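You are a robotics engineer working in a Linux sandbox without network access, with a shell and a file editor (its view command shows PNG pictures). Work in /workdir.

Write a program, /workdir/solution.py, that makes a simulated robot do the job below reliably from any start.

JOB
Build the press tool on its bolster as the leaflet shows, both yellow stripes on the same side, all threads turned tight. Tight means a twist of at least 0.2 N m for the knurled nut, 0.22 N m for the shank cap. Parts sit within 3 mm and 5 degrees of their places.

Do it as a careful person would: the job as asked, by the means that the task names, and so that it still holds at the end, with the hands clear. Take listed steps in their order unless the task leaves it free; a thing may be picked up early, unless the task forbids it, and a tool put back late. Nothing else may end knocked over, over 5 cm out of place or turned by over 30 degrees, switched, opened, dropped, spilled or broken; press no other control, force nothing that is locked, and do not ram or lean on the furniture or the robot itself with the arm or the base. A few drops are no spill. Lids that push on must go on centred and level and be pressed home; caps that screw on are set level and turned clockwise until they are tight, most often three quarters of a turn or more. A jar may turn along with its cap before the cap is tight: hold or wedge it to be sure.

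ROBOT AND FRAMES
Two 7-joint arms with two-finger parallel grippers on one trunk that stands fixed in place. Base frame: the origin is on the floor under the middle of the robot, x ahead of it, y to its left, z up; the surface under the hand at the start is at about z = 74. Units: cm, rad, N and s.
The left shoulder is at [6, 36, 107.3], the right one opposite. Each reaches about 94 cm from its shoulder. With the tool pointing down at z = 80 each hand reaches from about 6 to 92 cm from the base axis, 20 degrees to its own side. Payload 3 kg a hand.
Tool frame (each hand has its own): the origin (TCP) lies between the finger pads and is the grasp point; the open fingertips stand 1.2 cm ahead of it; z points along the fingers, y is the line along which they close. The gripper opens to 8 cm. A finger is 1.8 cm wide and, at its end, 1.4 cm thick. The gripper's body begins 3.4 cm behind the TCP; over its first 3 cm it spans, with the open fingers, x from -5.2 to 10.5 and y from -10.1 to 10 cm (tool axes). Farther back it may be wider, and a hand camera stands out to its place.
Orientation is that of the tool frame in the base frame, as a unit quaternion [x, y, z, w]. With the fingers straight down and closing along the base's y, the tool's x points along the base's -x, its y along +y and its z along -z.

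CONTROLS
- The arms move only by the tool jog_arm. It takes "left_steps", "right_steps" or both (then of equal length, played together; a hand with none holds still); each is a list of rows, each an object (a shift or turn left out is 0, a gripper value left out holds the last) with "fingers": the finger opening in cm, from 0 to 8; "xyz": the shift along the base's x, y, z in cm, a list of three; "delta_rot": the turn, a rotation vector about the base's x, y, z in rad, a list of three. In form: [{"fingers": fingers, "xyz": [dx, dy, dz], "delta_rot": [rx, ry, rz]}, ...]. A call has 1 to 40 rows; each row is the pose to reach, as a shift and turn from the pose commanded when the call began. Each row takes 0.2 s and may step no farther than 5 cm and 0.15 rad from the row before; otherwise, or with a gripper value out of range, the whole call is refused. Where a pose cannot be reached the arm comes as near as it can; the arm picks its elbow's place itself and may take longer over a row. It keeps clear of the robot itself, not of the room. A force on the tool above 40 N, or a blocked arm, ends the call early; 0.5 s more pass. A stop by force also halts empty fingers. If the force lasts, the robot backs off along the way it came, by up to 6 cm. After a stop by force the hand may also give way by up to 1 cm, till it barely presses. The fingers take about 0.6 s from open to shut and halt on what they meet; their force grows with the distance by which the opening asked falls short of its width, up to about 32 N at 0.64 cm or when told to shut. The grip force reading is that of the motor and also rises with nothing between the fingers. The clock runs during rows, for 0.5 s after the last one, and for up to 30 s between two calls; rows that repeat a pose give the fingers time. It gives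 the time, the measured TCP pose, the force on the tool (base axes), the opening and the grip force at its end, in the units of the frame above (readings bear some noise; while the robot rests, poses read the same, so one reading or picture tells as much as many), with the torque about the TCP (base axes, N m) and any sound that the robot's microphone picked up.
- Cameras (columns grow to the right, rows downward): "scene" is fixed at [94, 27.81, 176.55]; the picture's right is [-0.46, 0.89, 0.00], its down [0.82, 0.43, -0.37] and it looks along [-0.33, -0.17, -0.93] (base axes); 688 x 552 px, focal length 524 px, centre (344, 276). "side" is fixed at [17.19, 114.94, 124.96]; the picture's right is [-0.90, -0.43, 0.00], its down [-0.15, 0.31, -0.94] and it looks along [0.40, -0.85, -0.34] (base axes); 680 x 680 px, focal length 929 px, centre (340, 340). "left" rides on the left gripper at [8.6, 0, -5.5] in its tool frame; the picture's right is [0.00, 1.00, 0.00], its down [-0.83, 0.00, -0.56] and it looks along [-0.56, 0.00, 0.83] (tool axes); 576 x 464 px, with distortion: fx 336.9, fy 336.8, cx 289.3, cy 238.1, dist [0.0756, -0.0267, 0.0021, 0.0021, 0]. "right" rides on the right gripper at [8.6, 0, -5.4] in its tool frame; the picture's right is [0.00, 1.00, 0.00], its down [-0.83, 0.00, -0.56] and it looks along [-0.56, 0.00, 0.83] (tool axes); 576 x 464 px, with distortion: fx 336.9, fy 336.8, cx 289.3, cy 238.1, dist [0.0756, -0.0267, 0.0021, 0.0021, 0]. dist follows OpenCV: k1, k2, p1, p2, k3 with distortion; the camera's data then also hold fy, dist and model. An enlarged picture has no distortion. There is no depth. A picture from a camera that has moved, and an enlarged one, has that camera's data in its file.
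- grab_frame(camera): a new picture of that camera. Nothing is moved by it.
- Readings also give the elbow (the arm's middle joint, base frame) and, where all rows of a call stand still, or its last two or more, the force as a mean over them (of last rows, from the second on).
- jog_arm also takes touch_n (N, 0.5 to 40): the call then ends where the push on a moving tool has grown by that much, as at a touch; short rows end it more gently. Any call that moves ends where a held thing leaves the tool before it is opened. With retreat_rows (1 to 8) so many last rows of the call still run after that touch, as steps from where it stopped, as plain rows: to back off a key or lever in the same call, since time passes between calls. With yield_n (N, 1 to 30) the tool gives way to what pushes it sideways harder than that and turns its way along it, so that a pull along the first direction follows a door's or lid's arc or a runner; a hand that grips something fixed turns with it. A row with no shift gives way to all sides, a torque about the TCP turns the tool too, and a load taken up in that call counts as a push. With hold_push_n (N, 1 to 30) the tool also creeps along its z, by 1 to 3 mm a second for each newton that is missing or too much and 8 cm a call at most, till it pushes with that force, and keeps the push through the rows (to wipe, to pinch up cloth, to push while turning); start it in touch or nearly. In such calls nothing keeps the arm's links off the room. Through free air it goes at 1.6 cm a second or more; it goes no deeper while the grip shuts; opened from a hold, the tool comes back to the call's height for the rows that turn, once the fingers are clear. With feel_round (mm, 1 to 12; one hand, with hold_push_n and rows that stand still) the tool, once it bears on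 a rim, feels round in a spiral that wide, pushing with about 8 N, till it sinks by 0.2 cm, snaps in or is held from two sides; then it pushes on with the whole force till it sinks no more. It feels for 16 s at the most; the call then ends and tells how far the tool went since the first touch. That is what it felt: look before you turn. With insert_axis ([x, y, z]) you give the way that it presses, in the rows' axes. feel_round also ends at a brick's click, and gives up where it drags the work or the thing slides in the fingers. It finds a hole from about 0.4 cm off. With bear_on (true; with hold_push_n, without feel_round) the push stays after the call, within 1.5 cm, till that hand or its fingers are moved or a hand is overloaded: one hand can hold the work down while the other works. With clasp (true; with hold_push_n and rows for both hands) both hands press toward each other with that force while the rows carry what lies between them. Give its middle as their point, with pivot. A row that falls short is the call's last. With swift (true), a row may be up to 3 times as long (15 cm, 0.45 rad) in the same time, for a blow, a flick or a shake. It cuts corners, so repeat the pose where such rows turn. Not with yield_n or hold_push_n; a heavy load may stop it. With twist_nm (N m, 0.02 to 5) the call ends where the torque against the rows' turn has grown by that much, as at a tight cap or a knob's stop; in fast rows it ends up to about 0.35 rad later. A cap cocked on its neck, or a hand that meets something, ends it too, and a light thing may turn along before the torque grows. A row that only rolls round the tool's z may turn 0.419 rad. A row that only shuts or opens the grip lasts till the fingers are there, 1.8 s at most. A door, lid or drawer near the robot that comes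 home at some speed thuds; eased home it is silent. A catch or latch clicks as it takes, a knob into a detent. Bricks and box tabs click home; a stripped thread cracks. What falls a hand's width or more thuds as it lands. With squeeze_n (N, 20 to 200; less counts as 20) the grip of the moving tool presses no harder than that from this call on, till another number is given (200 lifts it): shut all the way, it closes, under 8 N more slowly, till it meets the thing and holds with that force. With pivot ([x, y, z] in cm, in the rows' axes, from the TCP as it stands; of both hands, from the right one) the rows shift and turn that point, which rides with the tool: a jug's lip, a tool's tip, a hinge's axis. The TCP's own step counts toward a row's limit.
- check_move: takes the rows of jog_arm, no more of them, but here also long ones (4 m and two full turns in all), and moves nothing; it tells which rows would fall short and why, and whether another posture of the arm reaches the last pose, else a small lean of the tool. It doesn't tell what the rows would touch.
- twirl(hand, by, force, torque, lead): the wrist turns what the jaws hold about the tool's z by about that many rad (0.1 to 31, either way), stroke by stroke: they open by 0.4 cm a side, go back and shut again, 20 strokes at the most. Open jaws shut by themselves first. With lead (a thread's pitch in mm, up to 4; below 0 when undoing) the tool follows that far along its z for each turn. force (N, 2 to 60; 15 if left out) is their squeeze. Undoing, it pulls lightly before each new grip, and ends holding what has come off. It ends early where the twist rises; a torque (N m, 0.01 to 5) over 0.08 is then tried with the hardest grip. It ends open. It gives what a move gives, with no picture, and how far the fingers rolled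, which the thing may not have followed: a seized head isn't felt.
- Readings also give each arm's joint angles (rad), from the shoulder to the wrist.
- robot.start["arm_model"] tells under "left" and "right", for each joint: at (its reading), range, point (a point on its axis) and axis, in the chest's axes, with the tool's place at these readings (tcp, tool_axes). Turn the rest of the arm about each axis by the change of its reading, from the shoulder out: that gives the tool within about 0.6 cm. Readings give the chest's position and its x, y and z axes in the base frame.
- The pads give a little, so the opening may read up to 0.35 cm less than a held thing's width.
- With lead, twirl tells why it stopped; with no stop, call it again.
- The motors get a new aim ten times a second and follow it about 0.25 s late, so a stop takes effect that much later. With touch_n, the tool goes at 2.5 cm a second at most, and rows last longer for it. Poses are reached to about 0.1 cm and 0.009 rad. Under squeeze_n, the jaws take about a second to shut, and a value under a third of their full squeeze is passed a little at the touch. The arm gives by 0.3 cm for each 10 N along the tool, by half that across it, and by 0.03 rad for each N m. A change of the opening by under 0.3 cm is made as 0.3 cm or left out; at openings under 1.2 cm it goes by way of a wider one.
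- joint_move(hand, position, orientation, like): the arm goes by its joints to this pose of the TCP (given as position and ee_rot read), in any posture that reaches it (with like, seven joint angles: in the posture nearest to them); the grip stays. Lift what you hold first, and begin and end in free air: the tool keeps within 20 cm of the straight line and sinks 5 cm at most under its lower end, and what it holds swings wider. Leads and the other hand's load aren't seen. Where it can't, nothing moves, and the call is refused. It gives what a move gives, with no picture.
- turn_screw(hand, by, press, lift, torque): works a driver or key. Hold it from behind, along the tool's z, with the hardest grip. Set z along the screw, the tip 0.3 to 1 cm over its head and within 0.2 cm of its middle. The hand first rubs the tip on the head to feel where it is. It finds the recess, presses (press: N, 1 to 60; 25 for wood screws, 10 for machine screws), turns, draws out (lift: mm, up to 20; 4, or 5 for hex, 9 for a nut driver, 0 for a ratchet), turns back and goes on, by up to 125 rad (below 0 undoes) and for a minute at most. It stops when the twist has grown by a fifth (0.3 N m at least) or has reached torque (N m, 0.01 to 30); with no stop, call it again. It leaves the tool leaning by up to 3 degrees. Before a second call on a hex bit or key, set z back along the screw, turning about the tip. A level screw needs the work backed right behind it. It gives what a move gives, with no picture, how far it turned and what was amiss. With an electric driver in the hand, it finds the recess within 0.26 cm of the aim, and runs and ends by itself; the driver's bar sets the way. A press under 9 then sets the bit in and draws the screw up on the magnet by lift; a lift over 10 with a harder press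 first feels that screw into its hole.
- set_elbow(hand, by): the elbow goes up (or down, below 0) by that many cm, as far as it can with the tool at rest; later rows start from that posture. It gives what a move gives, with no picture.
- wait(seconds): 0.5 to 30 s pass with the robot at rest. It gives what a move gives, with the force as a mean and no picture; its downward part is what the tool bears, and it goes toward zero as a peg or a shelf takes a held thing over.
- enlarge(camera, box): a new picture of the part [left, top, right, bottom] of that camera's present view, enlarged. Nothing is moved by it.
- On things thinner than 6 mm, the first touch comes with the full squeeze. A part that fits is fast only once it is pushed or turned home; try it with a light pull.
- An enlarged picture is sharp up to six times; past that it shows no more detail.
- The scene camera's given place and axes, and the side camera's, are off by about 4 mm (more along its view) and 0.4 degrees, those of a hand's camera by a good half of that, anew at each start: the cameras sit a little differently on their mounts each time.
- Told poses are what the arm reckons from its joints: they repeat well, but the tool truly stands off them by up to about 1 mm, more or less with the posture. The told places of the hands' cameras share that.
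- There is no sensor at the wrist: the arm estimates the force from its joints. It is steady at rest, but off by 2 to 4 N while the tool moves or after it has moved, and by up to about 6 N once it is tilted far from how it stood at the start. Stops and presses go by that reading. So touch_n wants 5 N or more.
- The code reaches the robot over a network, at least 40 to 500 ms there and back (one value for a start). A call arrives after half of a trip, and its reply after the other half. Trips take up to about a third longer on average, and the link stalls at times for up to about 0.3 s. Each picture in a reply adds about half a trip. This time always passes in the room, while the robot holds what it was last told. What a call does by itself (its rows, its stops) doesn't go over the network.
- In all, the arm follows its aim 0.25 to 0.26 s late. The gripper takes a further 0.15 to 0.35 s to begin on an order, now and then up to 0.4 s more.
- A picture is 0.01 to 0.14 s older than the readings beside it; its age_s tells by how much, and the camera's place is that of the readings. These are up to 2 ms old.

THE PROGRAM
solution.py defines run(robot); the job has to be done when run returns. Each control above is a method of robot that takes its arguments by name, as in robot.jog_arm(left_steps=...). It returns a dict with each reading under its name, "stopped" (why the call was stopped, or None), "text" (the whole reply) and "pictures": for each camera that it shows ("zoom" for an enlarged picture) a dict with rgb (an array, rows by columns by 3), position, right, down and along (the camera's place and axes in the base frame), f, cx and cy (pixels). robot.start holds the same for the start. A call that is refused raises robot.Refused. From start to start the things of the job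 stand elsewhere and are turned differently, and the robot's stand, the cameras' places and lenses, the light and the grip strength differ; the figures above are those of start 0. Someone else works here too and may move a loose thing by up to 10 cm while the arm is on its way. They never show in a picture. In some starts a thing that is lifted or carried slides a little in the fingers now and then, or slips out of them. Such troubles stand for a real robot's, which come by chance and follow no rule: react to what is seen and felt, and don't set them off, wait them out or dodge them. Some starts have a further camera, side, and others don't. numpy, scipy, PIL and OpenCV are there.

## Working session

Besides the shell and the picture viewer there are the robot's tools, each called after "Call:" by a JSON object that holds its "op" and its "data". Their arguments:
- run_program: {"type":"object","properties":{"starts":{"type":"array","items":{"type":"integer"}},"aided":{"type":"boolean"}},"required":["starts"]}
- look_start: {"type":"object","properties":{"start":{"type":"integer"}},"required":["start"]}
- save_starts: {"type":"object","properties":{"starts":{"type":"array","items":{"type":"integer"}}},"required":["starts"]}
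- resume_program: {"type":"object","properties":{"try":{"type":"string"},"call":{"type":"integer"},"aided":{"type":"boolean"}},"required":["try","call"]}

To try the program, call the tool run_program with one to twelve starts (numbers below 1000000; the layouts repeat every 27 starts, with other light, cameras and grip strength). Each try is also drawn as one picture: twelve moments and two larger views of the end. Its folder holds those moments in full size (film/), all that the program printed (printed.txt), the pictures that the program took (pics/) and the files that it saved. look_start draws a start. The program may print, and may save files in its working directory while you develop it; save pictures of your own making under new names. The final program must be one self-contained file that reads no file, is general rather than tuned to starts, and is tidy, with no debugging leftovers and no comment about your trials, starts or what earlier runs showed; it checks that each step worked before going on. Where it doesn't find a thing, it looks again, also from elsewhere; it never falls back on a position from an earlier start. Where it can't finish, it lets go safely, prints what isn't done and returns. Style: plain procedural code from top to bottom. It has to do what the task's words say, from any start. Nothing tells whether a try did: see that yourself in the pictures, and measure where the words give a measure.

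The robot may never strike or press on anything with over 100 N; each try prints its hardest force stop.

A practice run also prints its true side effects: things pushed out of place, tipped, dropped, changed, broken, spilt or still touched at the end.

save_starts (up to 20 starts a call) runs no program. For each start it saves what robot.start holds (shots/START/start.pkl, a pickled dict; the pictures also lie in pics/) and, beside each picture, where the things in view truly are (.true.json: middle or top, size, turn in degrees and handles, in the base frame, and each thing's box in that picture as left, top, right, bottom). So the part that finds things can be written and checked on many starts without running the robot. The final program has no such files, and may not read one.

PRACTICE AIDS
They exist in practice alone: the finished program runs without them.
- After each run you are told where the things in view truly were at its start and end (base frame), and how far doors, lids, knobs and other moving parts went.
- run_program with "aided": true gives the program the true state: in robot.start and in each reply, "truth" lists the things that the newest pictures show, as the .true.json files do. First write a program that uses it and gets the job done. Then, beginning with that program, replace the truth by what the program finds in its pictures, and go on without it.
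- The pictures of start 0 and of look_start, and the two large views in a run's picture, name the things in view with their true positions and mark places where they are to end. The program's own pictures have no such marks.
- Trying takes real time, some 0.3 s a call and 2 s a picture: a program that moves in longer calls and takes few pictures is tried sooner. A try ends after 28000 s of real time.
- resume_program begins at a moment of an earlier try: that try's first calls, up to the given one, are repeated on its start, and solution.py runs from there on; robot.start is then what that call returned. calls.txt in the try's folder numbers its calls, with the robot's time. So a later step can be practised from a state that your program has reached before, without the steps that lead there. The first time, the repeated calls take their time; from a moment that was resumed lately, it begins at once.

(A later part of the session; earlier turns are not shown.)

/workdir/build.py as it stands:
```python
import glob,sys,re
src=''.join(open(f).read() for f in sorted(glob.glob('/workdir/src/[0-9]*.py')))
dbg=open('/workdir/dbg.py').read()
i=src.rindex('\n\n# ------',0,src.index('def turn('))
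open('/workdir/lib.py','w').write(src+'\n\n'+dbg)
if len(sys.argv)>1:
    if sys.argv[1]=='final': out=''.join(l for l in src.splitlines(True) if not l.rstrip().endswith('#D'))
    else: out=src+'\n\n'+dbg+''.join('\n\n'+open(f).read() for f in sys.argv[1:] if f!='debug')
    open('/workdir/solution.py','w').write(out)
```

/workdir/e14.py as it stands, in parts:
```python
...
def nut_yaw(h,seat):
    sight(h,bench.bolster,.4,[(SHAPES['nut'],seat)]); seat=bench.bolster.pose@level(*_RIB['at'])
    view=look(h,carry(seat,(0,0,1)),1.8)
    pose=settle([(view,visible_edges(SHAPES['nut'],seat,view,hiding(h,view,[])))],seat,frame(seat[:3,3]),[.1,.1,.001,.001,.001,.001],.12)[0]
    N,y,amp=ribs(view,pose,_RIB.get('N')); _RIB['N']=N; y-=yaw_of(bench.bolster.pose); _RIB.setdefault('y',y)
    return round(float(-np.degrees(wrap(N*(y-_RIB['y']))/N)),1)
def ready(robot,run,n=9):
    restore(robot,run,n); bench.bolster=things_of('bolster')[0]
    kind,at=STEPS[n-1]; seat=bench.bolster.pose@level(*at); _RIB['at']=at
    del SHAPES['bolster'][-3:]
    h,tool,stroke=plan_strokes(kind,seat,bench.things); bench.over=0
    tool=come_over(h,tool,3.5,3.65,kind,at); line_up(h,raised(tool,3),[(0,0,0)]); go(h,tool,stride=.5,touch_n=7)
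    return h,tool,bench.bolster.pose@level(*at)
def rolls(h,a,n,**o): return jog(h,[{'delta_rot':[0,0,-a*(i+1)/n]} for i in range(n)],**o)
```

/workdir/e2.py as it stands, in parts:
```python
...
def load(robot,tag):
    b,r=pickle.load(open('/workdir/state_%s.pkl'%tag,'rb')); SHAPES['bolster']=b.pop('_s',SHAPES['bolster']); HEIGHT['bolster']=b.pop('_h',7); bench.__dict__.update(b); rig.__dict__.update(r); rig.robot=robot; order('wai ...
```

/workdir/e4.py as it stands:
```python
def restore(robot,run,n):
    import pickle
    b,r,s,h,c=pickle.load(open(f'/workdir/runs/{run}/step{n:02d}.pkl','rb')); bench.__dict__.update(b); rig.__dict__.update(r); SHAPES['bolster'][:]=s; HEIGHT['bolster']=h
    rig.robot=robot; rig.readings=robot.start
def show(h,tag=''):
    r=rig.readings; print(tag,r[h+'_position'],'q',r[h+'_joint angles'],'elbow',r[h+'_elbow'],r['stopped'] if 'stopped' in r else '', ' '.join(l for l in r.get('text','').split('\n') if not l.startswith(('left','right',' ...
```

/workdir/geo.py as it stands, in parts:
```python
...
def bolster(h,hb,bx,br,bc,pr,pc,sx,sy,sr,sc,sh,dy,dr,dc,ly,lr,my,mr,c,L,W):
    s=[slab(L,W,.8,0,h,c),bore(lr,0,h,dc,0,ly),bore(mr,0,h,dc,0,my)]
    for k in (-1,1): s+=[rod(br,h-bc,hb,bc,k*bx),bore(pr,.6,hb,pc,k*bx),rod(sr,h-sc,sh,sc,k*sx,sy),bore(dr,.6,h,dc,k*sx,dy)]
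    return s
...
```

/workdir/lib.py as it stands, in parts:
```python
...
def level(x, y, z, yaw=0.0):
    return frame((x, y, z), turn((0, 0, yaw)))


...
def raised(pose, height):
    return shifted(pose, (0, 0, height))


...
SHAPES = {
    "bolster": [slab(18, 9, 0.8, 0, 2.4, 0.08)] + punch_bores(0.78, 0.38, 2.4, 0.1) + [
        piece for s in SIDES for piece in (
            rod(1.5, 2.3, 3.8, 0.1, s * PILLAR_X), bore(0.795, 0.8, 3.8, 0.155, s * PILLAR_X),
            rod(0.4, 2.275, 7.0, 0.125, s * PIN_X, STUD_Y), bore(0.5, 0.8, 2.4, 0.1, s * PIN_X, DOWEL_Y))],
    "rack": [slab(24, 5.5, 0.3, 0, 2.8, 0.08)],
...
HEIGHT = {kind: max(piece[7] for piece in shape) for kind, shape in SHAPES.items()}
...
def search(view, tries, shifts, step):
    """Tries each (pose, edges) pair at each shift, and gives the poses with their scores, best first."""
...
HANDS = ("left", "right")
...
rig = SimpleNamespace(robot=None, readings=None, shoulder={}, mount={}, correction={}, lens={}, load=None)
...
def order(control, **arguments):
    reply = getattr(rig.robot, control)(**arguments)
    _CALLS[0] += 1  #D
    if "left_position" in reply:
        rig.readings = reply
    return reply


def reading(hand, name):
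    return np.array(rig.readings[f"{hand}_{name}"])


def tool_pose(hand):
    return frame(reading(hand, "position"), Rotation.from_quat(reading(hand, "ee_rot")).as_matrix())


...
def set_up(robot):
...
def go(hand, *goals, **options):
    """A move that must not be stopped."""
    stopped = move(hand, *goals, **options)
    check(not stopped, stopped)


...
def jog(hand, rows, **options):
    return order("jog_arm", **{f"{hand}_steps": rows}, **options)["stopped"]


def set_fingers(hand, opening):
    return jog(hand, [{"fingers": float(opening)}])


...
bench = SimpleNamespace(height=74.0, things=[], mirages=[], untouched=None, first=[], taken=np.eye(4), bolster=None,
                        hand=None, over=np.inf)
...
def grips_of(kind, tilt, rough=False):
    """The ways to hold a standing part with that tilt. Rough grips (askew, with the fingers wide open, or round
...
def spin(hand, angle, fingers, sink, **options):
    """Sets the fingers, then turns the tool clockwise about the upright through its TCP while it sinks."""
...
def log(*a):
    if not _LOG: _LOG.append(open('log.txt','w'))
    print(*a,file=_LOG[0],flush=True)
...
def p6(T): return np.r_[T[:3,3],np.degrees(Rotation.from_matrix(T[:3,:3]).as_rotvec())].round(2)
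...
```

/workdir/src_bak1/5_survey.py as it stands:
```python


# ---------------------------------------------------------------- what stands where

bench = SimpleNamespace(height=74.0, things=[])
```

```bash
cd /workdir && ls runs/055_start49 | head -30; cat runs/059_start49/printed.txt | head -40; for d in runs/055_start*; do echo $d $(grep -m1 "gripped dowel" $d/log.txt | cut -c1-200); done; cat dbg.py
```

```text
calls.txt
film
film.png
log.txt
n001.jpg
n001.pkl
n002.jpg
n002.pkl
n003.jpg
n003.pkl
n004.jpg
n004.pkl
n005.jpg
n005.pkl
n006.jpg
n006.pkl
n007.jpg
n007.pkl
n008.jpg
n008.pkl
n009.jpg
n009.pkl
n010.jpg
n010.pkl
n011.jpg
n011.pkl
n012.jpg
n012.pkl
n013.jpg
n013.pkl
start -0.0
std [1.4, 2.4, 2.7] w 2.42 [71.3  -3.87 98.94]
dz-0.33 [0.6, 0.8, 3.1] w 2.42 [71.29 -3.91 98.84]
dz0.40 [-0.0, 0.2, 0.4] w 2.41 [71.29 -3.92 98.71]
slow [-1.4, -0.8, -0.2] w 2.44 [71.29 -3.89 98.68]
fast [2.5, 3.7, -5.1] w 2.44 [71.31 -3.91 98.45]
tilt0.10 [-4.7, -4.6, -4.5] w 2.41 [71.32 -3.88 98.48]
tilt0.25 [-4.3, -4.2, -3.9] w 2.41 [71.31 -3.9  98.5 ]
roll.08 [-3.6, -3.7, -3.4] w 2.44 [71.31 -3.89 98.56]
twirl [-4.2, -3.8, -3.7] w 3.83 [71.32 -3.88 98.58]
flying [-3.4, -3.3, -3.0] w 2.46 [71.3  -3.9  98.37]
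dx0.1 [-2.9, -2.6, -2.3] w 2.43 [71.29 -3.88 98.34]
dx0.3 [-2.5, -2.4, -2.1] w 2.43 [71.32 -3.9  98.4 ]
runs/055_start189 gripped dowel 0.08 l t 137.2 p [80.85, 27.95, 78.8] F [-1.2, 1.7, -0.5] Tz 0.03 w 0.9 40.7 |
runs/055_start197 gripped dowel 0.07 l t 150.4 p [78.65, 23.96, 78.8] F [-0.3, 1.9, -0.8] Tz 0.01 w 0.94 25.6 |
runs/055_start38 gripped dowel 0.10 l t 137.6 p [80.76, 13.46, 78.79] F [1.2, 2.2, 1.9] Tz -0.07 w 0.91 39.2 |
runs/055_start42 gripped dowel 0.06 l t 128.0 p [77.49, 38.44, 78.75] F [0.3, 0.7, 1.4] Tz -0.03 w 0.91 27.9 |
runs/055_start43 gripped dowel 0.08 l t 137.8 p [76.13, 27.47, 78.82] F [0.9, -1.8, 1.6] Tz -0.51 w 0.9 43.9 |
runs/055_start47 gripped dowel 0.08 l t 133.7 p [79.42, 40.71, 78.81] F [1.4, -0.3, 0.7] Tz 0.02 w 0.91 33.0 |
runs/055_start48 gripped dowel 0.07 l t 139.5 p [76.15, 40.51, 78.8] F [-2.1, 1.2, 0.5] Tz 0.18 w 0.91 33.9 |
runs/055_start49 gripped dowel 0.04 l t 153.4 p [76.51, 23.33, 78.91] F [0.0, 0.1, 1.6] Tz 0.19 w 0.88 26.0 |
runs/055_start50 gripped dowel 0.09 l t 160.2 p [71.58, 26.1, 78.93] F [0.9, 1.4, 1.7] Tz 0.03 w 0.92 26.3 |
runs/055_start51 gripped dowel 0.08 l t 142.1 p [77.17, 42.14, 78.78] F [0.5, -1.7, 0.5] Tz 0.09 w 0.9 44.1 |
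runs/055_start52 gripped dowel 0.06 l t 136.7 p [77.13, 27.2, 78.74] F [0.1, 1.1, -0.8] Tz 0.07 w 0.92 32.0 |
runs/055_start53 gripped dowel 0.06 l t 133.7 p [83.5, 32.99, 78.8] F [0.9, 1.0, 1.0] Tz 0.18 w 0.9 31.9 |
# ---- dev hooks
import time as _time
np.set_printoptions(precision=3,suppress=True,linewidth=200)
_N=[0]; _CALLS=[0]; _T0=_time.time()
_LOG=[]
def log(*a):
    if not _LOG: _LOG.append(open('log.txt','w'))
    print(*a,file=_LOG[0],flush=True)
def rep(h,tag=''):
    r=rig.readings; log(tag,h[0],'t',r['t'],'p',r[h+'_position'],'F',r[h+'_contact_force'],'Tz',r[h+'_ft_torque'][2],'w',r[h+'_gripper_width'],r[h+'_grasp_force'],'|',' '.join(l for l in r['text'].split('\n') if not l.startswith(('left','right','chest','t:')))[:260].replace('; the commanded pose now lies on the row\'s line, as far along as the tool got','').replace('the force on the tool changed by as much as was asked','TOUCH'))
def p6(T): return np.r_[T[:3,3],np.degrees(Rotation.from_matrix(T[:3,:3]).as_rotvec())].round(2)
def note(what,kind,pose,before,support,view,edges=None):
    _N[0]+=1; log('[%d] %s %s'%(_N[0],what,kind),np.r_[pose[:3,3],np.degrees(yaw_of(pose))].round(2),'d',np.r_[pose[:3,3]-before[:3,3],np.degrees(turn_between(before,pose))].round(2),'q %.2f'%support,'rt %.0f'%(_time.time()-_T0))
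    im=view.rgb[:,:,::-1].copy()
    if edges is None: edges=visible_edges(SHAPES[kind],pose,view)
    if len(edges[0]):
        for u in project(view,carry(pose,edges[0])):
            if np.abs(u).max()<3000: cv2.circle(im,tuple(int(v) for v in u*16),16,(0,0,255),-1,cv2.LINE_AA,4)
    cv2.imwrite('n%03d.jpg'%_N[0],im)
    import pickle; d={k:v for k,v in view.__dict__.items() if k not in ('rgb','tones')}; d['jpg']=cv2.imencode('.jpg',view.rgb,[1,97,cv2.IMWRITE_JPEG_SAMPLING_FACTOR,cv2.IMWRITE_JPEG_SAMPLING_FACTOR_444])[1]
    pickle.dump(dict(what=what,kind=kind,pose=pose,before=before,q=support,view=d,things=[(t.kind,t.pose) for t in bench.things],shape=list(SHAPES['bolster']),load=rig.load,readings={k:v for k,v in rig.readings.items() if k not in('pictures','truth')}),open('n%03d.pkl'%_N[0],'wb'))
def save_step(n):
    import pickle; pickle.dump((dict(bench.__dict__),{k:v for k,v in rig.__dict__.items() if k!='robot'},SHAPES['bolster'],HEIGHT['bolster'],_CALLS[0]),open('step%02d.pkl'%n,'wb'))
```

```bash
cd /workdir && ls runs/046_start146 | head; sed -n 540,560p runs/046_start146/calls.txt | cut -c1-200; cat runs/056_start49/printed.txt | head -40;  cat runs/058_start49/printed.txt | head -40
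```

```text
calls.txt
film.png
log.txt
n001.jpg
n001.pkl
n002.jpg
n002.pkl
n003.jpg
n003.pkl
n004.jpg
540 860.5 s jog_arm
541 862.7 s jog_arm
542 864.5 s jog_arm
543 865.7 s jog_arm
544 866.7 s jog_arm
545 868.8 s jog_arm
546 870.8 s jog_arm
547 872.3 s jog_arm
548 873.5 s jog_arm
549 874.4 s jog_arm
550 876.0 s jog_arm
551 876.1 s enlarge
552 876.8 s enlarge
553 878.0 s joint_move
554 879.2 s jog_arm
555 881.9 s jog_arm
556 882.0 s enlarge
557 884.1 s jog_arm
558 889.4 s jog_arm
559 889.5 s enlarge
560 891.5 s jog_arm
right 2.96705972839036
start ['die set bolster', 'guide pillar', 'dowel pin', 'strip guide', 'urethane spring', 'guide pillar', 'dowel pin', 'strip guide', 'urethane spring', 'die plate', 'stripper plate', 'punch plate', 'small die button', 'thin punch', 'large die button', 'thick punch']
free median threshold 0.08 [0.2, 0.16, 0.12, 0.08, 0.12, 0.16, 0.12, 0.16, 0.12, 0.08, 0.12, 0.08, 0.04, 0.08, 0.04, 0.08, 0.04, 0.08, 0.04, 0.02, 0.06, 0.02, 0.06, 0.1] ['die set bolster', 'guide pillar', 'dowel pin', 'strip guide', 'urethane spring', 'guide pillar', 'dowel pin', 'strip guide', 'urethane spring', 'die plate', 'stripper plate', 'punch plate', 'small die button', 'thin punch', 'large die button', 'thick punch']
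tight median threshold 0.29 [0.35, 0.31, 0.27, 0.23, 0.27, 0.31, 0.35, 0.31, 0.35, 0.31, 0.27, 0.23, 0.27, 0.31, 0.27, 0.31, 0.27, 0.23, 0.19, 0.23, 0.27, 0.31, 0.35, 0.31] ['die set bolster', 'guide pillar', 'dowel pin', 'strip guide', 'urethane spring', 'guide pillar', 'dowel pin', 'strip guide', 'urethane spring', 'die plate', 'stripper plate', 'punch plate', 'small die button', 'thin punch', 'large die button', 'thick punch']
dz -0.28 median threshold 0.32 [0.35, 0.31, 0.27, 0.31, 0.35, 0.31, 0.27, 0.31, 0.35, 0.31, 0.35, 0.39, 0.35, 0.31, 0.35, 0.31] ['die set bolster', 'guide pillar', 'dowel pin', 'strip guide', 'urethane spring', 'guide pillar', 'dowel pin', 'strip guide', 'urethane spring', 'die plate', 'stripper plate', 'punch plate', 'small die button', 'thin punch', 'large die button', 'thick punch']
undone ['die set bolster', 'guide pillar', 'dowel pin', 'strip guide', 'urethane spring', 'guide pillar', 'dowel pin', 'strip guide', 'urethane spring', 'die plate', 'stripper plate', 'punch plate', 'small die button', 'thin punch', 'large die button', 'thick punch'] twirl 0.2 ['die set bolster', 'guide pillar', 'dowel pin', 'strip guide', 'urethane spring', 'guide pillar', 'dowel pin', 'strip guide', 'urethane spring', 'die plate', 'stripper plate', 'punch plate', 'small die button', 'thin punch', 'large die button', 'thick punch'] fingers rolled: 2.496 strokes: 2
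undone ['die set bolster', 'guide pillar', 'dowel pin', 'strip guide', 'urethane spring', 'guide pillar', 'dowel pin', 'strip guide', 'urethane spring', 'die plate', 'stripper plate', 'punch plate', 'small die button', 'thin punch', 'large die button', 'thick punch'] twirl 0.3 ['die set bolster', 'guide pillar', 'dowel pin', 'strip guide', 'urethane spring', 'guide pillar', 'dowel pin', 'strip guide', 'urethane spring', 'die plate', 'stripper plate', 'punch plate', 'small die button', 'thin punch', 'large die button', 'thick punch'] fingers rolled: 2.496 strokes: 2
undone ['die set bolster', 'guide pillar', 'dowel pin', 'strip guide', 'urethane spring', 'guide pillar', 'dowel pin', 'strip guide', 'urethane spring', 'die plate', 'stripper plate', 'punch plate', 'small die button', 'thin punch', 'large die button', 'thick punch'] twirl 0.5 ['die set bolster', 'guide pillar', 'dowel pin', 'strip guide', 'urethane spring', 'guide pillar', 'dowel pin', 'strip guide', 'urethane spring', 'die plate', 'stripper plate', 'punch plate', 'small die button', 'thin punch', 'large die button', 'thick punch'] fingers rolled: 2.496 strokes: 2
undone ['die set bolster', 'guide pillar', 'dowel pin', 'strip guide', 'urethane spring', 'guide pillar', 'dowel pin', 'strip guide', 'urethane spring', 'die plate', 'stripper plate', 'punch plate', 'small die button', 'thin punch', 'large die button', 'thick punch']
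own ['die set bolster', 'guide pillar', 'dowel pin', 'strip guide', 'urethane spring', 'guide pillar', 'dowel pin', 'strip guide', 'urethane spring', 'die plate', 'stripper plate', 'punch plate', 'small die button', 'thin punch', 'large die button', 'thick punch']
own ['die set bolster', 'guide pillar', 'dowel pin', 'strip guide', 'urethane spring', 'guide pillar', 'dowel pin', 'strip guide', 'urethane spring', 'die plate', 'stripper plate', 'punch plate', 'small die button', 'thin punch', 'large die button', 'thick punch']
own ['die set bolster', 'guide pillar', 'dowel pin', 'strip guide', 'urethane spring', 'guide pillar', 'dowel pin', 'strip guide', 'urethane spring', 'die plate', 'stripper plate', 'punch plate', 'small die button', 'thin punch', 'large die button', 'thick punch']
own ['die set bolster', 'guide pillar', 'dowel pin', 'strip guide', 'urethane spring', 'guide pillar', 'dowel pin', 'strip guide', 'urethane spring', 'die plate', 'stripper plate', 'punch plate', 'small die button', 'thin punch', 'large die button', 'thick punch']
scene 16 left 16 right 16 side 16 scene 16 left 16 right 16 side 16 scene 16 left 16 right 16 side 16 Traceback (most recent call last):
  File "<frozen runpy>", line 203, in _run_module_as_main
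  File "<frozen runpy>", line 88, in _run_code
  File "solution.py", line 1558, in run
    h,tool,seat=ready(robot,'055_start49'); op=3.65
                ~~~~~^^^^^^^^^^^^^^^^^^^^^
  File "solution.py", line 1552, in ready
    else: raise Exception('no nut')
          ^^^^^^^^^^^^^^^^^^^^^^^^^
Exception: no nut
```

```bash
cd /workdir && cat src/4_look.py; grep -n "==== step" runs/046_start146/log.txt | head -12; grep -n "^\[" runs/046_start146/log.txt | sed -n 50,80p; ls shots | tr '\n' ' '; grep -n "^bench" src/*.py; grep -n "def build_on" -A12 src/*.py
```

```text
# ---------------------------------------------------------------- looking

FINGER_EDGES = np.array([
    [[0.889, 0.940, -0.500], [0.882, 0.943, 0.850]], [[0.887, 1.435, -0.499], [0.886, 1.422, 0.851]],
    [[0.758, 0.101, 1.054], [0.773, 1.251, 1.068]], [[-0.866, 0.080, -0.544], [-0.873, 0.680, -0.557]],
    [[0.750, 0.800, -0.594], [-0.750, 0.798, -0.597]], [[-0.895, 0.849, -0.692], [-0.990, 1.388, -1.606]],
    [[0.920, 1.606, -0.691], [0.985, 2.282, -1.810]]])


def look(camera, point, radius):
    """An enlarged view of what lies within the radius of the point."""
    lens = rig.lens[camera]
    pose = camera_pose(lens) if camera == "scene" else tool_pose(camera) @ rig.mount[camera]
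    local = carry(inv(pose @ rig.correction[camera]), point)
    size = np.array(lens["rgb"].shape[1::-1])
    matrix = np.array([[lens["f"], 0, lens["cx"]], [0, lens.get("fy", lens["f"]), lens["cy"]], [0, 0, 1]])
    middle = cv2.projectPoints(local[None], np.zeros(3), np.zeros(3), matrix, lens.get("dist", np.zeros(5)))[0].ravel()
    half = size * np.clip(lens["f"] * radius / max(local[2], 1) / size[1], 1 / 12, 1 / 2)
    middle = np.clip(middle, half, size - half)
    picture = order("enlarge", camera=camera, box=np.rint(np.r_[middle - half, middle + half]).astype(int).tolist())
    view = as_view(picture["pictures"]["zoom"], rig.correction[camera])
    if camera != "scene":
        view.tool = view.camera @ inv(rig.mount[camera] @ rig.correction[camera])
    return view


def calibrate(hand):
    """Finds how the hand's camera truly sits, from where it sees the fingers."""
    sights = []
    for opening in (2.5, 8.0):
        set_fingers(hand, opening)
        order("wait", seconds=0.5)
        half = reading(hand, "gripper_width") / 2
        for side in SIDES:
            view = look(hand, carry(tool_pose(hand), (0.3, side * (half + 1), 0)), 2.2)
            sights.append((view, lines((FINGER_EDGES + (0, half, 0)) * (1, side, 1), 0.08)))
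    tool = view.tool
    shifts = grid(span(0.96, 0.08), span(0.8, 0.08), span(0.96, 0.08)) @ tool[:3, :3].T
    scores = sum(score_shifts(view, edge_maps(view, 6), tool, edges, shifts) for view, edges in sights)
    fingers = shifted(tool, shifts[scores.argmax()])
    for reach in (0.08, 0.04):
        axes = fingers @ inv(tool) @ view.camera
        fingers, support = settle(sights, fingers, axes, [1, 1, 1, 0.004, 0.004, 0.004], reach)
    if support > 0.5:
        rig.correction[hand] = inv(rig.mount[hand]) @ inv(fingers) @ view.camera
    log("calibrated", hand, p6(rig.correction[hand]), "%.2f" % support)  #D
37:==== step 0 dowel t 91.2 call 59
76:==== step 1 dowel t 169.3 call 115
113:==== step 2 die plate t 251.4 call 172
142:==== step 3 large button t 339.8 call 223
189:==== step 4 small button t 440.4 call 294
224:==== step 5 guide t 494.4 call 341
242:==== step 6 guide t 535.4 call 369
266:==== step 7 stripper t 619.2 call 415
294:==== step 8 nut t 693.9 call 463
353:==== step 9 nut t 876.0 call 552
407:==== step 10 pillar t 1034.6 call 629
425:==== step 11 pillar t 1076.9 call 657
247:[50] held guide [ 54.07  15.98  76.23 -79.57] d [ 0.01 -0.    0.03 -0.12 -0.04  0.07] q 0.92 rt 1130
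252:[51] sight guide [ 53.85  16.01  73.93 -80.23] d [-0.15  0.01  0.02  0.    0.   -0.23] q 0.88 rt 1153
254:[52] sight guide [ 53.85  15.97  73.93 -80.25] d [ 0.01 -0.04  0.    0.    0.   -0.02] q 0.92 rt 1161
256:[53] sight bolster [  74.46   -9.58   73.92 -117.04] d [0.04 0.07 0.05 0.   0.   0.12] q 0.75 rt 1176
257:[54] held guide [  73.19  -12.05   82.86 -117.03] d [ 0.    0.   -0.01  0.27  0.1   0.06] q 0.92 rt 1179
264:[55] sight bolster [  74.47   -9.59   73.92 -117.09] d [ 0.01 -0.01  0.    0.    0.   -0.05] q 0.78 rt 1204
265:[56] seated guide [  73.24  -12.     77.76 -117.09] d [-0.    0.    0.04  0.01 -0.01 -0.  ] q 0.90 rt 1206
267:[57] sight stripper [ 87.37  -6.71  73.88 -83.5 ] d [ 0.01  0.06 -0.03  0.    0.   -0.15] q 0.87 rt 1217
269:[58] sight stripper [ 87.45  -6.73  73.89 -83.42] d [ 0.08 -0.02  0.01  0.    0.    0.08] q 0.88 rt 1222
271:[59] held stripper [ 53.97  20.1   76.25 -80.2 ] d [-0.   -0.    0.06  0.07  0.2  -0.35] q 0.80 rt 1244
281:[60] sight stripper [ 53.88  20.05  73.94 -79.71] d [-0.12  0.05  0.03  0.    0.    0.29] q 0.86 rt 1271
283:[61] sight stripper [ 53.9   19.98  73.93 -79.73] d [ 0.02 -0.06 -0.01 -0.   -0.   -0.02] q 0.88 rt 1278
285:[62] sight bolster [  74.43   -9.61   73.96 -116.94] d [-0.04 -0.02  0.04  0.    0.    0.15] q 0.71 rt 1308
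286:[63] held stripper [  74.44   -9.66   82.99 -117.05] d [-0.01 -0.    0.01  0.02  0.31  0.19] q 0.90 rt 1313
292:[64] sight bolster [  74.47   -9.59   73.93 -117.1 ] d [ 0.04  0.03 -0.03  0.    0.   -0.16] q 0.80 rt 1349
293:[65] seated stripper [  74.46   -9.58   78.48 -116.82] d [-0.    0.   -0.05  0.2  -0.2   0.27] q 0.85 rt 1351
295:[66] sight nut [ 58.79 -13.73  73.89  -0.  ] d [ 0.    0.01 -0.02  0.    0.   -0.  ] q 0.83 rt 1359
297:[67] sight nut [ 58.82 -13.75  73.92  -0.  ] d [ 0.03 -0.02  0.03  0.    0.   -0.  ] q 0.76 rt 1368
299:[68] sight bolster [  74.45   -9.62   73.92 -116.94] d [-0.01 -0.03 -0.    0.    0.    0.16] q 0.71 rt 1384
300:[69] held nut [76.22 -7.46 82.86 -6.67] d [ 0.   -0.01 -0.   -0.05  0.17 -0.01] q 0.72 rt 1386
313:[70] sight bolster [  74.43   -9.56   73.93 -117.15] d [-0.03  0.06  0.01  0.    0.   -0.21] q 0.82 rt 1469
351:[71] sight bolster [  74.4    -9.54   73.94 -117.26] d [-0.02  0.02  0.    0.    0.   -0.11] q 0.83 rt 2112
352:[72] seated nut [  76.17   -7.42   79.48 -117.26] d [-0.   -0.   -0.06  0.24  0.03  0.  ] q 0.81 rt 2113
354:[73] sight nut [64.69 10.47 73.9   0.  ] d [ 0.02  0.13 -0.01  0.    0.    0.  ] q 0.85 rt 2118
356:[74] sight nut [64.75 10.37 73.9  -0.  ] d [ 0.06 -0.1   0.    0.    0.   -0.  ] q 0.74 rt 2124
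358:[75] sight bolster [  74.45   -9.57   73.87 -117.1 ] d [ 0.05 -0.02 -0.06  0.    0.    0.16] q 0.80 rt 2138
359:[76] held nut [ 73.75 -12.3   82.94 -17.13] d [-0.01 -0.01 -0.   -0.19  0.49  0.  ] q 0.83 rt 2141
369:[77] sight bolster [  74.43   -9.53   73.95 -117.23] d [-0.02  0.04  0.08  0.    0.   -0.13] q 0.79 rt 2179
405:[78] sight bolster [  74.41   -9.54   73.93 -117.51] d [-0.03 -0.01 -0.02  0.    0.   -0.28] q 0.80 rt 2647
406:[79] seated nut [  73.69  -12.21   79.45 -117.51] d [ 0.    0.   -0.08 -0.1   0.34 -0.  ] q 0.82 rt 2649
408:[80] sight pillar [ 80.3   21.23  74.78 -85.75] d [ 0.2  -0.08  0.07  0.    0.   -0.  ] q 0.87 rt 2662
0 1 10 11 12 13 14 15 16 17 18 19 2 20 21 22 23 24 25 26 27 28 3 4 45 5 54 6 7 8 9 src/5_survey.py:15:bench = SimpleNamespace(height=74.0, things=[], mirages=[], untouched=None, first=[], taken=np.eye(4), bolster=None,
src/1_shapes.py:162:def build_on(kind, at):
src/1_shapes.py-163-    """Makes a part that sits at this place on the bolster a piece of the bolster's shape."""
src/1_shapes.py-164-    SHAPES["bolster"] += shape_at(kind, at)
src/1_shapes.py-165-    HEIGHT["bolster"] = max(HEIGHT["bolster"], at[2] + HEIGHT[kind])
src/1_shapes.py-166-
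src/1_shapes.py-167-
src/1_shapes.py-168-def outside_outline(piece, points):
src/1_shapes.py-169-    """How far the points lie outside the piece's outline as seen from above (below 0: inside)."""
src/1_shapes.py-170-    _, x, y, half_x, half_y, corner = piece[:6]
src/1_shapes.py-171-    dx = np.abs(points[..., 0] - x) - half_x + corner
src/1_shapes.py-172-    dy = np.abs(points[..., 1] - y) - half_y + corner
src/1_shapes.py-173-    return np.hypot(np.maximum(dx, 0), np.maximum(dy, 0)) + np.minimum(np.maximum(dx, dy), 0) - corner
src/1_shapes.py-174-
```

Call:
{"op": "save_starts", "data": {"starts": [146,138]}}

```text
shots/146: start.pkl, pics/000_scene.true.json, pics/000_right.true.json, pics/000_left.true.json, pics/000_side.true.json
shots/138: start.pkl, pics/000_scene.true.json, pics/000_right.true.json, pics/000_left.true.json, pics/000_side.true.json
```

```bash
cd /workdir && sed -n 15,17p src/5_survey.py && cat > mk09.py <<'E'
import pickle,sys
from lib import *
run='runs/046_start146/'
start=pickle.load(open('shots/146/start.pkl','rb'))
set_up(SimpleNamespace(start=start))
for n in (72,73):
    d=pickle.load(open(run+'n%03d.pkl'%n,'rb')); v=d['view']; rig.readings=d['readings']
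    h=min(HANDS,key=lambda h:norm(tool_pose(h)[:3,3]-v['tool'][:3,3]))
    rig.correction[h]=inv(rig.mount[h])@inv(v['tool'])@v['camera']; print(n,h,p6(rig.correction[h]))
bench.things=[SimpleNamespace(kind=k,pose=p) for k,p in d['things']]; bench.height=73.92; bench.hand='right'
SHAPES['bolster'][:]=d['shape']; HEIGHT['bolster']=7.3
pickle.dump((dict(bench.__dict__),{k:v for k,v in rig.__dict__.items() if k!='robot'},SHAPES['bolster'],HEIGHT['bolster'],552),open(run+'step09.pkl','wb'))
E
python3 mk09.py; grep calibrated runs/046_start146/log.txt; sed -n 310,352p runs/046_start146/log.txt | cut -c1-170
```

```text
bench = SimpleNamespace(height=74.0, things=[], mirages=[], untouched=None, first=[], taken=np.eye(4), bolster=None,
                        hand=None, over=np.inf)

72 right [0.18 0.07 0.3  0.05 0.04 0.24]
73 right [0.18 0.07 0.3  0.05 0.04 0.24]
calibrated left [0.15 0.14 0.46 0.02 0.09 0.1 ] 0.86
calibrated right [0.18 0.07 0.3  0.05 0.04 0.24] 0.90
   push [76.25 -7.43 81.84] [ 1.5 -0.2  8.9] short 0.63
   over the seat 0.63
== tighten nut right tilt 0 stroke 3.0
[70] sight bolster [  74.43   -9.56   73.93 -117.15] d [-0.03  0.06  0.01  0.    0.   -0.21] q 0.82 rt 1469
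   line up [-0.002 -0.06 ]
   line up [-0.012 -0.03 ]
spin 2.98 of 2.97 r t 747.4 p [76.3, -7.53, 81.66] F [1.8, -3.8, 0.9] Tz -0.12 w 2.44 20.6 | 
spin -2.99 of -2.97 r t 750.8 p [76.2, -7.35, 81.65] F [0.6, -1.9, 1.1] Tz -0.42 w 3.65 0.0 | 
spin 2.98 of 2.97 r t 755.8 p [76.29, -7.51, 81.55] F [0.4, -1.3, -0.7] Tz -0.15 w 2.44 20.4 | stopped in row 10 (right hand): the torque grew by the amount asked; the co
spin 2.97 of 2.97 r t 767.2 p [76.3, -7.51, 81.62] F [2.0, -3.1, 0.6] Tz -0.46 w 2.44 21.3 | 
spin -2.97 of -2.97 r t 770.0 p [76.2, -7.48, 81.66] F [-0.1, -1.1, -0.2] Tz -0.19 w 3.65 0.1 | 
spin 2.97 of 2.97 r t 773.0 p [76.27, -7.49, 81.54] F [2.3, -2.6, -0.5] Tz -0.3 w 2.44 21.0 | 
spin -2.97 of -2.97 r t 776.1 p [76.22, -7.48, 81.55] F [0.3, -0.5, 0.6] Tz -0.27 w 3.62 0.1 | 
spin 2.97 of 2.97 r t 779.3 p [76.25, -7.5, 81.47] F [0.5, -1.6, 0.2] Tz -0.25 w 2.44 21.3 | 
spin -2.97 of -2.97 r t 782.3 p [76.25, -7.46, 81.45] F [-0.3, 0.4, -0.3] Tz -0.2 w 3.62 0.1 | 
spin 2.98 of 2.97 r t 785.3 p [76.25, -7.51, 81.41] F [1.7, -2.6, -0.1] Tz -0.47 w 2.44 20.7 | 
spin -2.97 of -2.97 r t 788.5 p [76.19, -7.44, 81.45] F [-0.8, -0.4, -0.2] Tz -0.1 w 3.65 0.1 | 
spin 2.98 of 2.97 r t 791.5 p [76.27, -7.5, 81.37] F [0.7, -3.1, 1.7] Tz -0.42 w 2.44 21.0 | 
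spin -2.98 of -2.97 r t 794.5 p [76.17, -7.51, 81.38] F [0.5, -0.2, -0.3] Tz -0.32 w 3.62 0.1 | 
spin 2.97 of 2.97 r t 797.6 p [76.21, -7.49, 81.28] F [-0.2, -1.9, 0.1] Tz -0.4 w 2.41 21.0 | 
spin -2.97 of -2.97 r t 800.4 p [76.27, -7.5, 81.36] F [-1.3, -1.2, 0.8] Tz -0.46 w 3.6 0.2 | 
spin 2.97 of 2.97 r t 804.6 p [76.26, -7.5, 81.23] F [-0.3, -0.9, 0.0] Tz -0.37 w 2.44 21.1 | 
spin -2.97 of -2.97 r t 807.7 p [76.25, -7.53, 81.33] F [-0.3, 0.0, -0.8] Tz -0.21 w 3.62 0.1 | 
spin 2.97 of 2.97 r t 810.7 p [76.26, -7.49, 81.24] F [2.6, -3.0, 1.3] Tz -0.16 w 2.44 20.9 | 
spin -2.97 of -2.97 r t 813.7 p [76.24, -7.56, 81.15] F [0.2, -0.1, -1.1] Tz -0.32 w 3.65 0.1 | 
spin 2.97 of 2.97 r t 818.4 p [76.25, -7.5, 81.15] F [-1.0, -1.7, 2.5] Tz -0.49 w 2.44 20.9 | 
spin -2.97 of -2.97 r t 821.2 p [76.26, -7.45, 81.2] F [1.1, -0.2, -0.8] Tz -0.29 w 3.65 0.2 | 
spin 2.97 of 2.97 r t 824.2 p [76.29, -7.52, 81.1] F [3.3, -2.1, 0.1] Tz -0.13 w 2.44 21.3 | 
spin -2.97 of -2.97 r t 827.2 p [76.26, -7.44, 81.21] F [-0.3, 0.2, -0.3] Tz -0.39 w 3.65 0.1 | 
spin 1.96 of 2.97 r t 831.1 p [76.22, -7.5, 81.12] F [-0.4, 0.8, 0.3] Tz -0.3 w 2.44 21.0 | stopped in row 9 (right hand): the torque grew by the amount asked; the comman
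spin 2.97 of 2.97 r t 840.4 p [76.21, -7.48, 81.08] F [0.6, -2.2, 0.0] Tz -0.26 w 2.44 21.2 | 
spin -2.97 of -2.97 r t 843.2 p [76.21, -7.5, 81.17] F [-0.4, -0.3, 1.5] Tz -0.49 w 3.65 0.1 | 
spin 0.12 of 2.97 r t 845.0 p [76.14, -7.43, 81.11] F [-2.9, -0.5, 0.7] Tz -0.38 w 2.46 21.3 | stopped in row 3 (right hand): the torque grew by the amount asked; the com
spin 1.20 of 1.20 r t 849.1 p [76.23, -7.42, 81.16] F [0.8, -0.4, 0.4] Tz -0.07 w 2.44 21.2 | 
spin -1.21 of -1.20 r t 851.1 p [76.16, -7.4, 81.12] F [0.1, -0.9, 1.0] Tz -0.26 w 3.62 0.1 | 
spin 1.02 of 2.97 r t 853.6 p [76.22, -7.43, 81.1] F [1.2, -0.2, 1.5] Tz -0.24 w 2.44 21.3 | stopped in row 6 (right hand): the torque grew by the amount asked; the comma
spin 0.93 of 2.97 r t 859.4 p [76.23, -7.4, 81.15] F [0.7, -1.7, -0.6] Tz -0.33 w 2.44 20.7 | stopped in row 5 (right hand): the torque grew by the amount asked; the comm
spin 0.05 of 2.97 r t 864.5 p [76.19, -7.47, 81.09] F [-1.2, -0.9, 0.8] Tz -0.35 w 2.44 20.7 | stopped in row 2 (right hand): the torque grew by the amount asked; the com
spin 1.19 of 1.20 r t 868.8 p [76.25, -7.43, 81.11] F [-1.9, -2.3, 1.1] Tz -0.11 w 2.44 21.1 | 
spin -1.20 of -1.20 r t 870.8 p [76.18, -7.46, 81.13] F [-0.3, -1.1, 0.0] Tz -0.47 w 3.62 0.0 | 
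spin 0.05 of 2.97 r t 872.3 p [76.19, -7.47, 81.17] F [-0.5, -0.3, 2.1] Tz -0.25 w 2.44 20.8 | stopped in row 3 (right hand): the torque grew by the amount asked; the com
[71] sight bolster [  74.4    -9.54   73.94 -117.26] d [-0.02  0.02  0.    0.    0.   -0.11] q 0.83 rt 2112
[72] seated nut [  76.17   -7.42   79.48 -117.26] d [-0.   -0.   -0.06  0.24  0.03  0.  ] q 0.81 rt 2113
```

```bash
cd /workdir && cat > e15.py <<'E'
def run(robot):
    h,tool,seat=ready(robot,'046_start146'); op=3.65; deep=raised(tool,-.3)
    last=[nut_yaw(h,seat)]
    def back(T=tool): set_fingers(h,op); go(h,T)
    def gain():
        back(); y=nut_yaw(h,seat); d=(y-last[0]+2.5)%11.25-2.5; last[0]=y; return round(d,1)
    def fast(): set_fingers(h,0); rolls(h,2.9,7,swift=True)
    def faster(): set_fingers(h,0); rolls(h,2.9,4,swift=True)
    def mid(): set_fingers(h,0); rolls(h,1.75,15)
    def short(): set_fingers(h,0); rolls(h,1.24,3,swift=True)
    def std(): spin(h,1.2,0,0)
    def series(name,T,act,n):
        out=[];tz=[]
        for i in range(n):
            back(T); act(); tz.append(float(reading(h,'ft_torque')[2])); out.append(gain())
        print(name,out,'sum %.1f'%sum(out),'Tz',tz,p6(bench.bolster.pose)[[0,1,5]],flush=True)
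    def undo():
        for k in range(10):
            back(deep); rolls(h,1.24,3); set_fingers(h,0); rolls(h,-1.24,3)
            g=gain()
            if abs(g)>1.5: break
        print('undone after',k+1,g)
    def tw(f,by=2.0): return lambda: order('twirl',hand=h,by=by,force=f)
    series('as left, fast deep',deep,fast,6)
    for way in (('fast deep',deep,fast),('short deep',deep,short),('mid deep',deep,mid),('fast',tool,fast)):
        undo()
        series('twirl 3',tool,tw(3,4.0),2)
        for f in (6,12): series('twirl %d'%f,tool,tw(f),1)
        series('std',tool,std,2)
        series(*way,6)
    try: series('faster deep',deep,faster,3)
    except robot.Refused as e: print(e)
    for name,fingers,dz in (('free',op,0),('tight',0,0),('tight',0,-.3)):
        tz=[]
        for i in range(12):
            back(raised(tool,dz)); spin(h,1.2,fingers,0); tz.append(float(reading(h,'ft_torque')[2]))
        print(name,dz,'static Tz %.2f +- %.2f'%(np.mean(tz),np.std(tz)/3.3),gain(),flush=True)
E
python3 build.py e4.py e14.py e15.py
```

```text
(no output)
```

Call:
{"op": "resume_program", "data": {"try": "046_start146", "call": 552, "aided": true}}

```text
start 146: the program ran to its end; ended at 2159 s after 695 calls; force stops 0; side effects: none; picture: runs/061_start146/film.png
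truly, at the start (base frame, cm): die set bolster middle [74.6, -9.7, 77.5], turned -117.0 degrees; guide pillar middle [80.0, 25.8, 80.5], turned -86.0 degrees; dowel pin middle [80.6, 17.0, 77.1], turned -86.0 degrees; strip guide middle [76.3, 32.6, 74.4], turned -27.0 degrees; urethane spring middle [56.4, -5.9, 76.5], turned -63.0 degrees; guide pillar middle [80.3, 21.3, 80.5], turned -86.0 degrees; dowel pin middle [80.9, 13.4, 77.1], turned -86.0 degrees; strip guide middle [57.6, 8.8, 74.4], turned 64.0 degrees; urethane spring middle [60.3, -19.2, 76.5], turned -121.0 degrees; die plate middle [65.4, 26.4, 74.7], turned -142.0 degrees; stripper plate middle [87.6, -6.8, 74.5], turned -83.0 degrees; punch plate middle [88.8, -30.1, 75.4], turned 1.0 degrees; small die button middle [65.1, 15.8, 74.7], turned 160.0 degrees; thin punch middle [81.1, 9.8, 78.7], turned -86.0 degrees; large die button middle [64.1, 43.0, 74.7], turned 15.0 degrees; thick punch middle [81.4, 5.8, 78.7], turned -86.0 degrees
truly, at the end (base frame, cm): die set bolster middle [74.4, -9.6, 77.5], turned -120.0 degrees; guide pillar middle [80.0, 25.8, 80.5], turned -86.0 degrees; dowel pin middle [71.6, -11.1, 77.1], turned -162.0 degrees; strip guide middle [73.0, -11.9, 78.2], turned -120.0 degrees; urethane spring middle [56.4, -5.9, 76.5], turned -63.0 degrees; guide pillar middle [80.3, 21.3, 80.5], turned -86.0 degrees; dowel pin middle [74.4, -6.5, 77.1], turned -61.0 degrees; strip guide middle [75.7, -7.3, 78.2], turned -121.0 degrees; urethane spring middle [60.3, -19.2, 76.5], turned -121.0 degrees; die plate middle [74.4, -9.6, 77.1], turned -120.0 degrees; stripper plate middle [74.3, -9.6, 79.1], turned -121.0 degrees; punch plate middle [88.8, -30.1, 75.4], turned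 1.0 degrees; small die button middle [73.4, -9.0, 77.1], turned 130.0 degrees; thin punch middle [81.1, 9.8, 78.7], turned -86.0 degrees; large die button middle [75.1, -10.0, 77.1], turned -36.0 degrees; thick punch middle [81.4, 5.8, 78.7], turned -86.0 degrees
as left, fast deep [2.7, 2.3, 1.8, 2.4, 0.4, 0.6] sum 10.2 Tz [-0.25, -0.43, -0.18, -0.08, -0.16, -0.11] [  74.38   -9.56 -118.17]
undone after 7 -2.1
twirl 3 [0.4, 0.9] sum 1.3 Tz [-0.38, -0.25] [  74.32   -9.52 -117.77]
twirl 6 [0.3] sum 0.3 Tz [-0.35] [  74.32   -9.55 -117.8 ]
twirl 12 [0.5] sum 0.5 Tz [-0.31] [  74.33   -9.54 -117.66]
std [-0.1, 0.2] sum 0.1 Tz [-0.21, -0.25] [  74.29   -9.55 -117.78]
fast deep [0.7, 1.2, 0.8, 0.6, 0.5, 1.4] sum 5.2 Tz [-0.16, -0.14, -0.08, -0.1, -0.17, -0.12] [  74.31   -9.53 -119.04]
undone after 2 -1.9
twirl 3 [0.3, 0.4] sum 0.7 Tz [-0.41, -0.31] [  74.34   -9.52 -118.86]
twirl 6 [0.1] sum 0.1 Tz [-0.11] [  74.29   -9.53 -118.91]
twirl 12 [0.5] sum 0.5 Tz [-0.29] [  74.3    -9.54 -118.98]
std [0.1, 0.0] sum 0.1 Tz [-0.29, -0.23] [  74.31   -9.52 -118.94]
short deep [0.1, 0.1, 1.0, 0.2, 0.0, 0.0] sum 1.4 Tz [-0.53, -0.22, -0.31, -0.26, -0.53, -0.12] [  74.3    -9.53 -119.22]
undone after 3 -2.1
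twirl 3 [0.6, 0.1] sum 0.7 Tz [-0.23, -0.22] [  74.31   -9.51 -119.08]
twirl 6 [0.4] sum 0.4 Tz [-0.3] [  74.31   -9.53 -119.1 ]
twirl 12 [0.3] sum 0.3 Tz [-0.09] [  74.31   -9.52 -119.08]
std [0.1, 0.0] sum 0.1 Tz [-0.2, -0.18] [  74.29   -9.5  -119.15]
mid deep [0.1, 0.0, 0.3, -0.1, 0.3, 0.3] sum 0.9 Tz [-0.47, -0.2, -0.3, -0.06, -0.27, -0.14] [  74.29   -9.47 -119.17]
undone after 3 8.3
twirl 3 [0.3, 0.5] sum 0.8 Tz [-0.38, -0.33] [  74.29   -9.52 -119.05]
twirl 6 [0.5] sum 0.5 Tz [-0.22] [  74.28   -9.5  -119.09]
twirl 12 [0.3] sum 0.3 Tz [-0.25] [  74.29   -9.48 -119.05]
std [0.2, 0.2] sum 0.4 Tz [-0.41, -0.34] [  74.28   -9.48 -119.14]
fast [0.3, 1.5, 0.0, 0.3, 0.1, 0.4] sum 2.6 Tz [-0.23, -0.08, -0.39, -0.3, -0.45, -0.29] [  74.26   -9.52 -119.96]
row 1 steps farther than a row can; nothing moved
free 0 static Tz -0.29 +- 0.03 -0.1
tight 0 static Tz -0.26 +- 0.02 0.9
tight -0.3 static Tz -0.22 +- 0.03 0.5
```

```bash
cd /workdir; python3 - <<'E'
import re,glob
for f in sorted(glob.glob('runs/055_start*/log.txt')):
    L=open(f).read().split('\n'); out=[]
    g=[l for l in L if l.startswith('gripped dowel')][0].split('|')[0].split()[-1]
    for i,l in enumerate(L):
        if l.startswith('== tighten'):
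            ys=[]
            for m in L[i+1:]:
                if 'sight bolster' in m:
                    ys.append([float(x) for x in re.search(r'bolster \[(.*?)\]',m).group(1).split()])
                    if len(ys)==2: break
            if len(ys)==2: out.append('%s t%s s%s %.1f'%(l.split()[2],l.split()[5],l.split()[7],ys[1][3]-ys[0][3]))
    print(f[5:18],g,' | '.join(out))
E
grep -il "crack\|sound" runs/055_start*/log.txt | head; grep -h -i "sound" runs/055_start*/log.txt | cut -d'|' -f2 | sort | uniq -c | sort -rn | head; grep -h "== tighten" runs/046*/log.txt runs/055*/log.txt | cut -d' ' -f3,5- | sort | uniq -c
```

```text
055_start189/ 40.7 nut t0 s3.0 0.2 | nut t0 s3.0 -0.1 | cap t0 s3.0 -1.2
055_start197/ 25.6 nut t0 s3.0 0.3 | nut t0 s3.0 -0.4 | cap t0 s3.0 -1.1
055_start38/l 39.2 nut t0 s3.0 -0.0 | nut t0 s3.0 -0.0 | cap t0 s3.0 -1.6
055_start42/l 27.9 nut t0 s3.0 -0.1 | nut t0 s3.0 0.0 | cap t0 s3.0 -1.7
055_start43/l 43.9 nut t12 s1.7 -0.1 | nut t12 s1.7 -0.0 | nut t0 s3.0 0.2 | cap t6 s2.3 -1.8
055_start47/l 33.0 nut t0 s3.0 0.0 | nut t0 s3.0 -0.0 | cap t0 s3.0 -1.2
055_start48/l 33.9 nut t0 s3.0 -0.1 | nut t0 s3.0 -0.1 | cap t0 s3.0 -1.1
055_start49/l 26.0 nut t0 s3.0 -0.1 | nut t0 s3.0 -0.1 | cap t0 s3.0 -1.2
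055_start50/l 26.3 nut t0 s3.0 -0.2 | nut t0 s3.0 -0.0 | cap t0 s3.0 -1.3
055_start51/l 44.1 nut t0 s3.0 0.1 | nut t0 s3.0 -0.0 | cap t0 s3.0 -1.4
055_start52/l 32.0 nut t0 s3.0 0.0 | nut t0 s3.0 0.0 | cap t0 s3.0 -0.9
055_start53/l 31.9 nut t0 s3.0 -0.2 | nut t0 s3.0 0.1 | cap t0 s3.0 -1.3
     21 cap tilt 0 stroke 3.0
      2 cap tilt 6 stroke 2.3
     43 nut tilt 0 stroke 3.0
      4 nut tilt 12 stroke 1.7
```

```bash
cd /workdir && cat > e16.py <<'E'
def run(robot):
    h,tool,seat=ready(robot,'046_start146'); op=3.65
    last=[nut_yaw(h,seat)]
    def back(T=tool): set_fingers(h,op); go(h,T)
    def gain():
        back(); y=nut_yaw(h,seat); d=(y-last[0]+2.5)%11.25-2.5; last[0]=y; return round(d,1)
    way=grips_of('nut',np.radians(12))[0]; g0=grips_of('nut',0)[0].grip
    base=tool@inv(g0)
    def tilted(a): return raised(base@level(0,0,0,-a)@way.grip,-.3)
    def cone(): back(tilted(.6)); set_fingers(h,0); rolls(h,1.75,4,swift=True); print('  F',reading(h,'contact_force'),reading(h,'position'))
    def roll(A=1.75,n=4):
        T=tilted(1.475); z=T[:3,2]; back(T@level(0,0,0,-A/2)); set_fingers(h,0)
        jog(h,[{'delta_rot':(z*A*(i+1)/n).tolist()} for i in range(n)],swift=True); print('  F',reading(h,'contact_force'),reading(h,'gripper_width'))
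    def fast(): back(raised(tool,-.3)); set_fingers(h,0); rolls(h,2.9,7,swift=True)
    def series(name,act,n):
        out=[]
        for i in range(n):
            act(); out.append(gain())
        print(name,out,'sum %.1f'%sum(out),p6(bench.bolster.pose)[[0,1,5]],flush=True)
    print(p6(bench.bolster.pose)[[0,1,5]])
    series('cone',cone,6)
    series('roll',roll,4)
    series('long roll',lambda: roll(2.64,6),4)
    series('upright',fast,4)
E
python3 build.py e4.py e14.py e16.py
```

```text
(no output)
```

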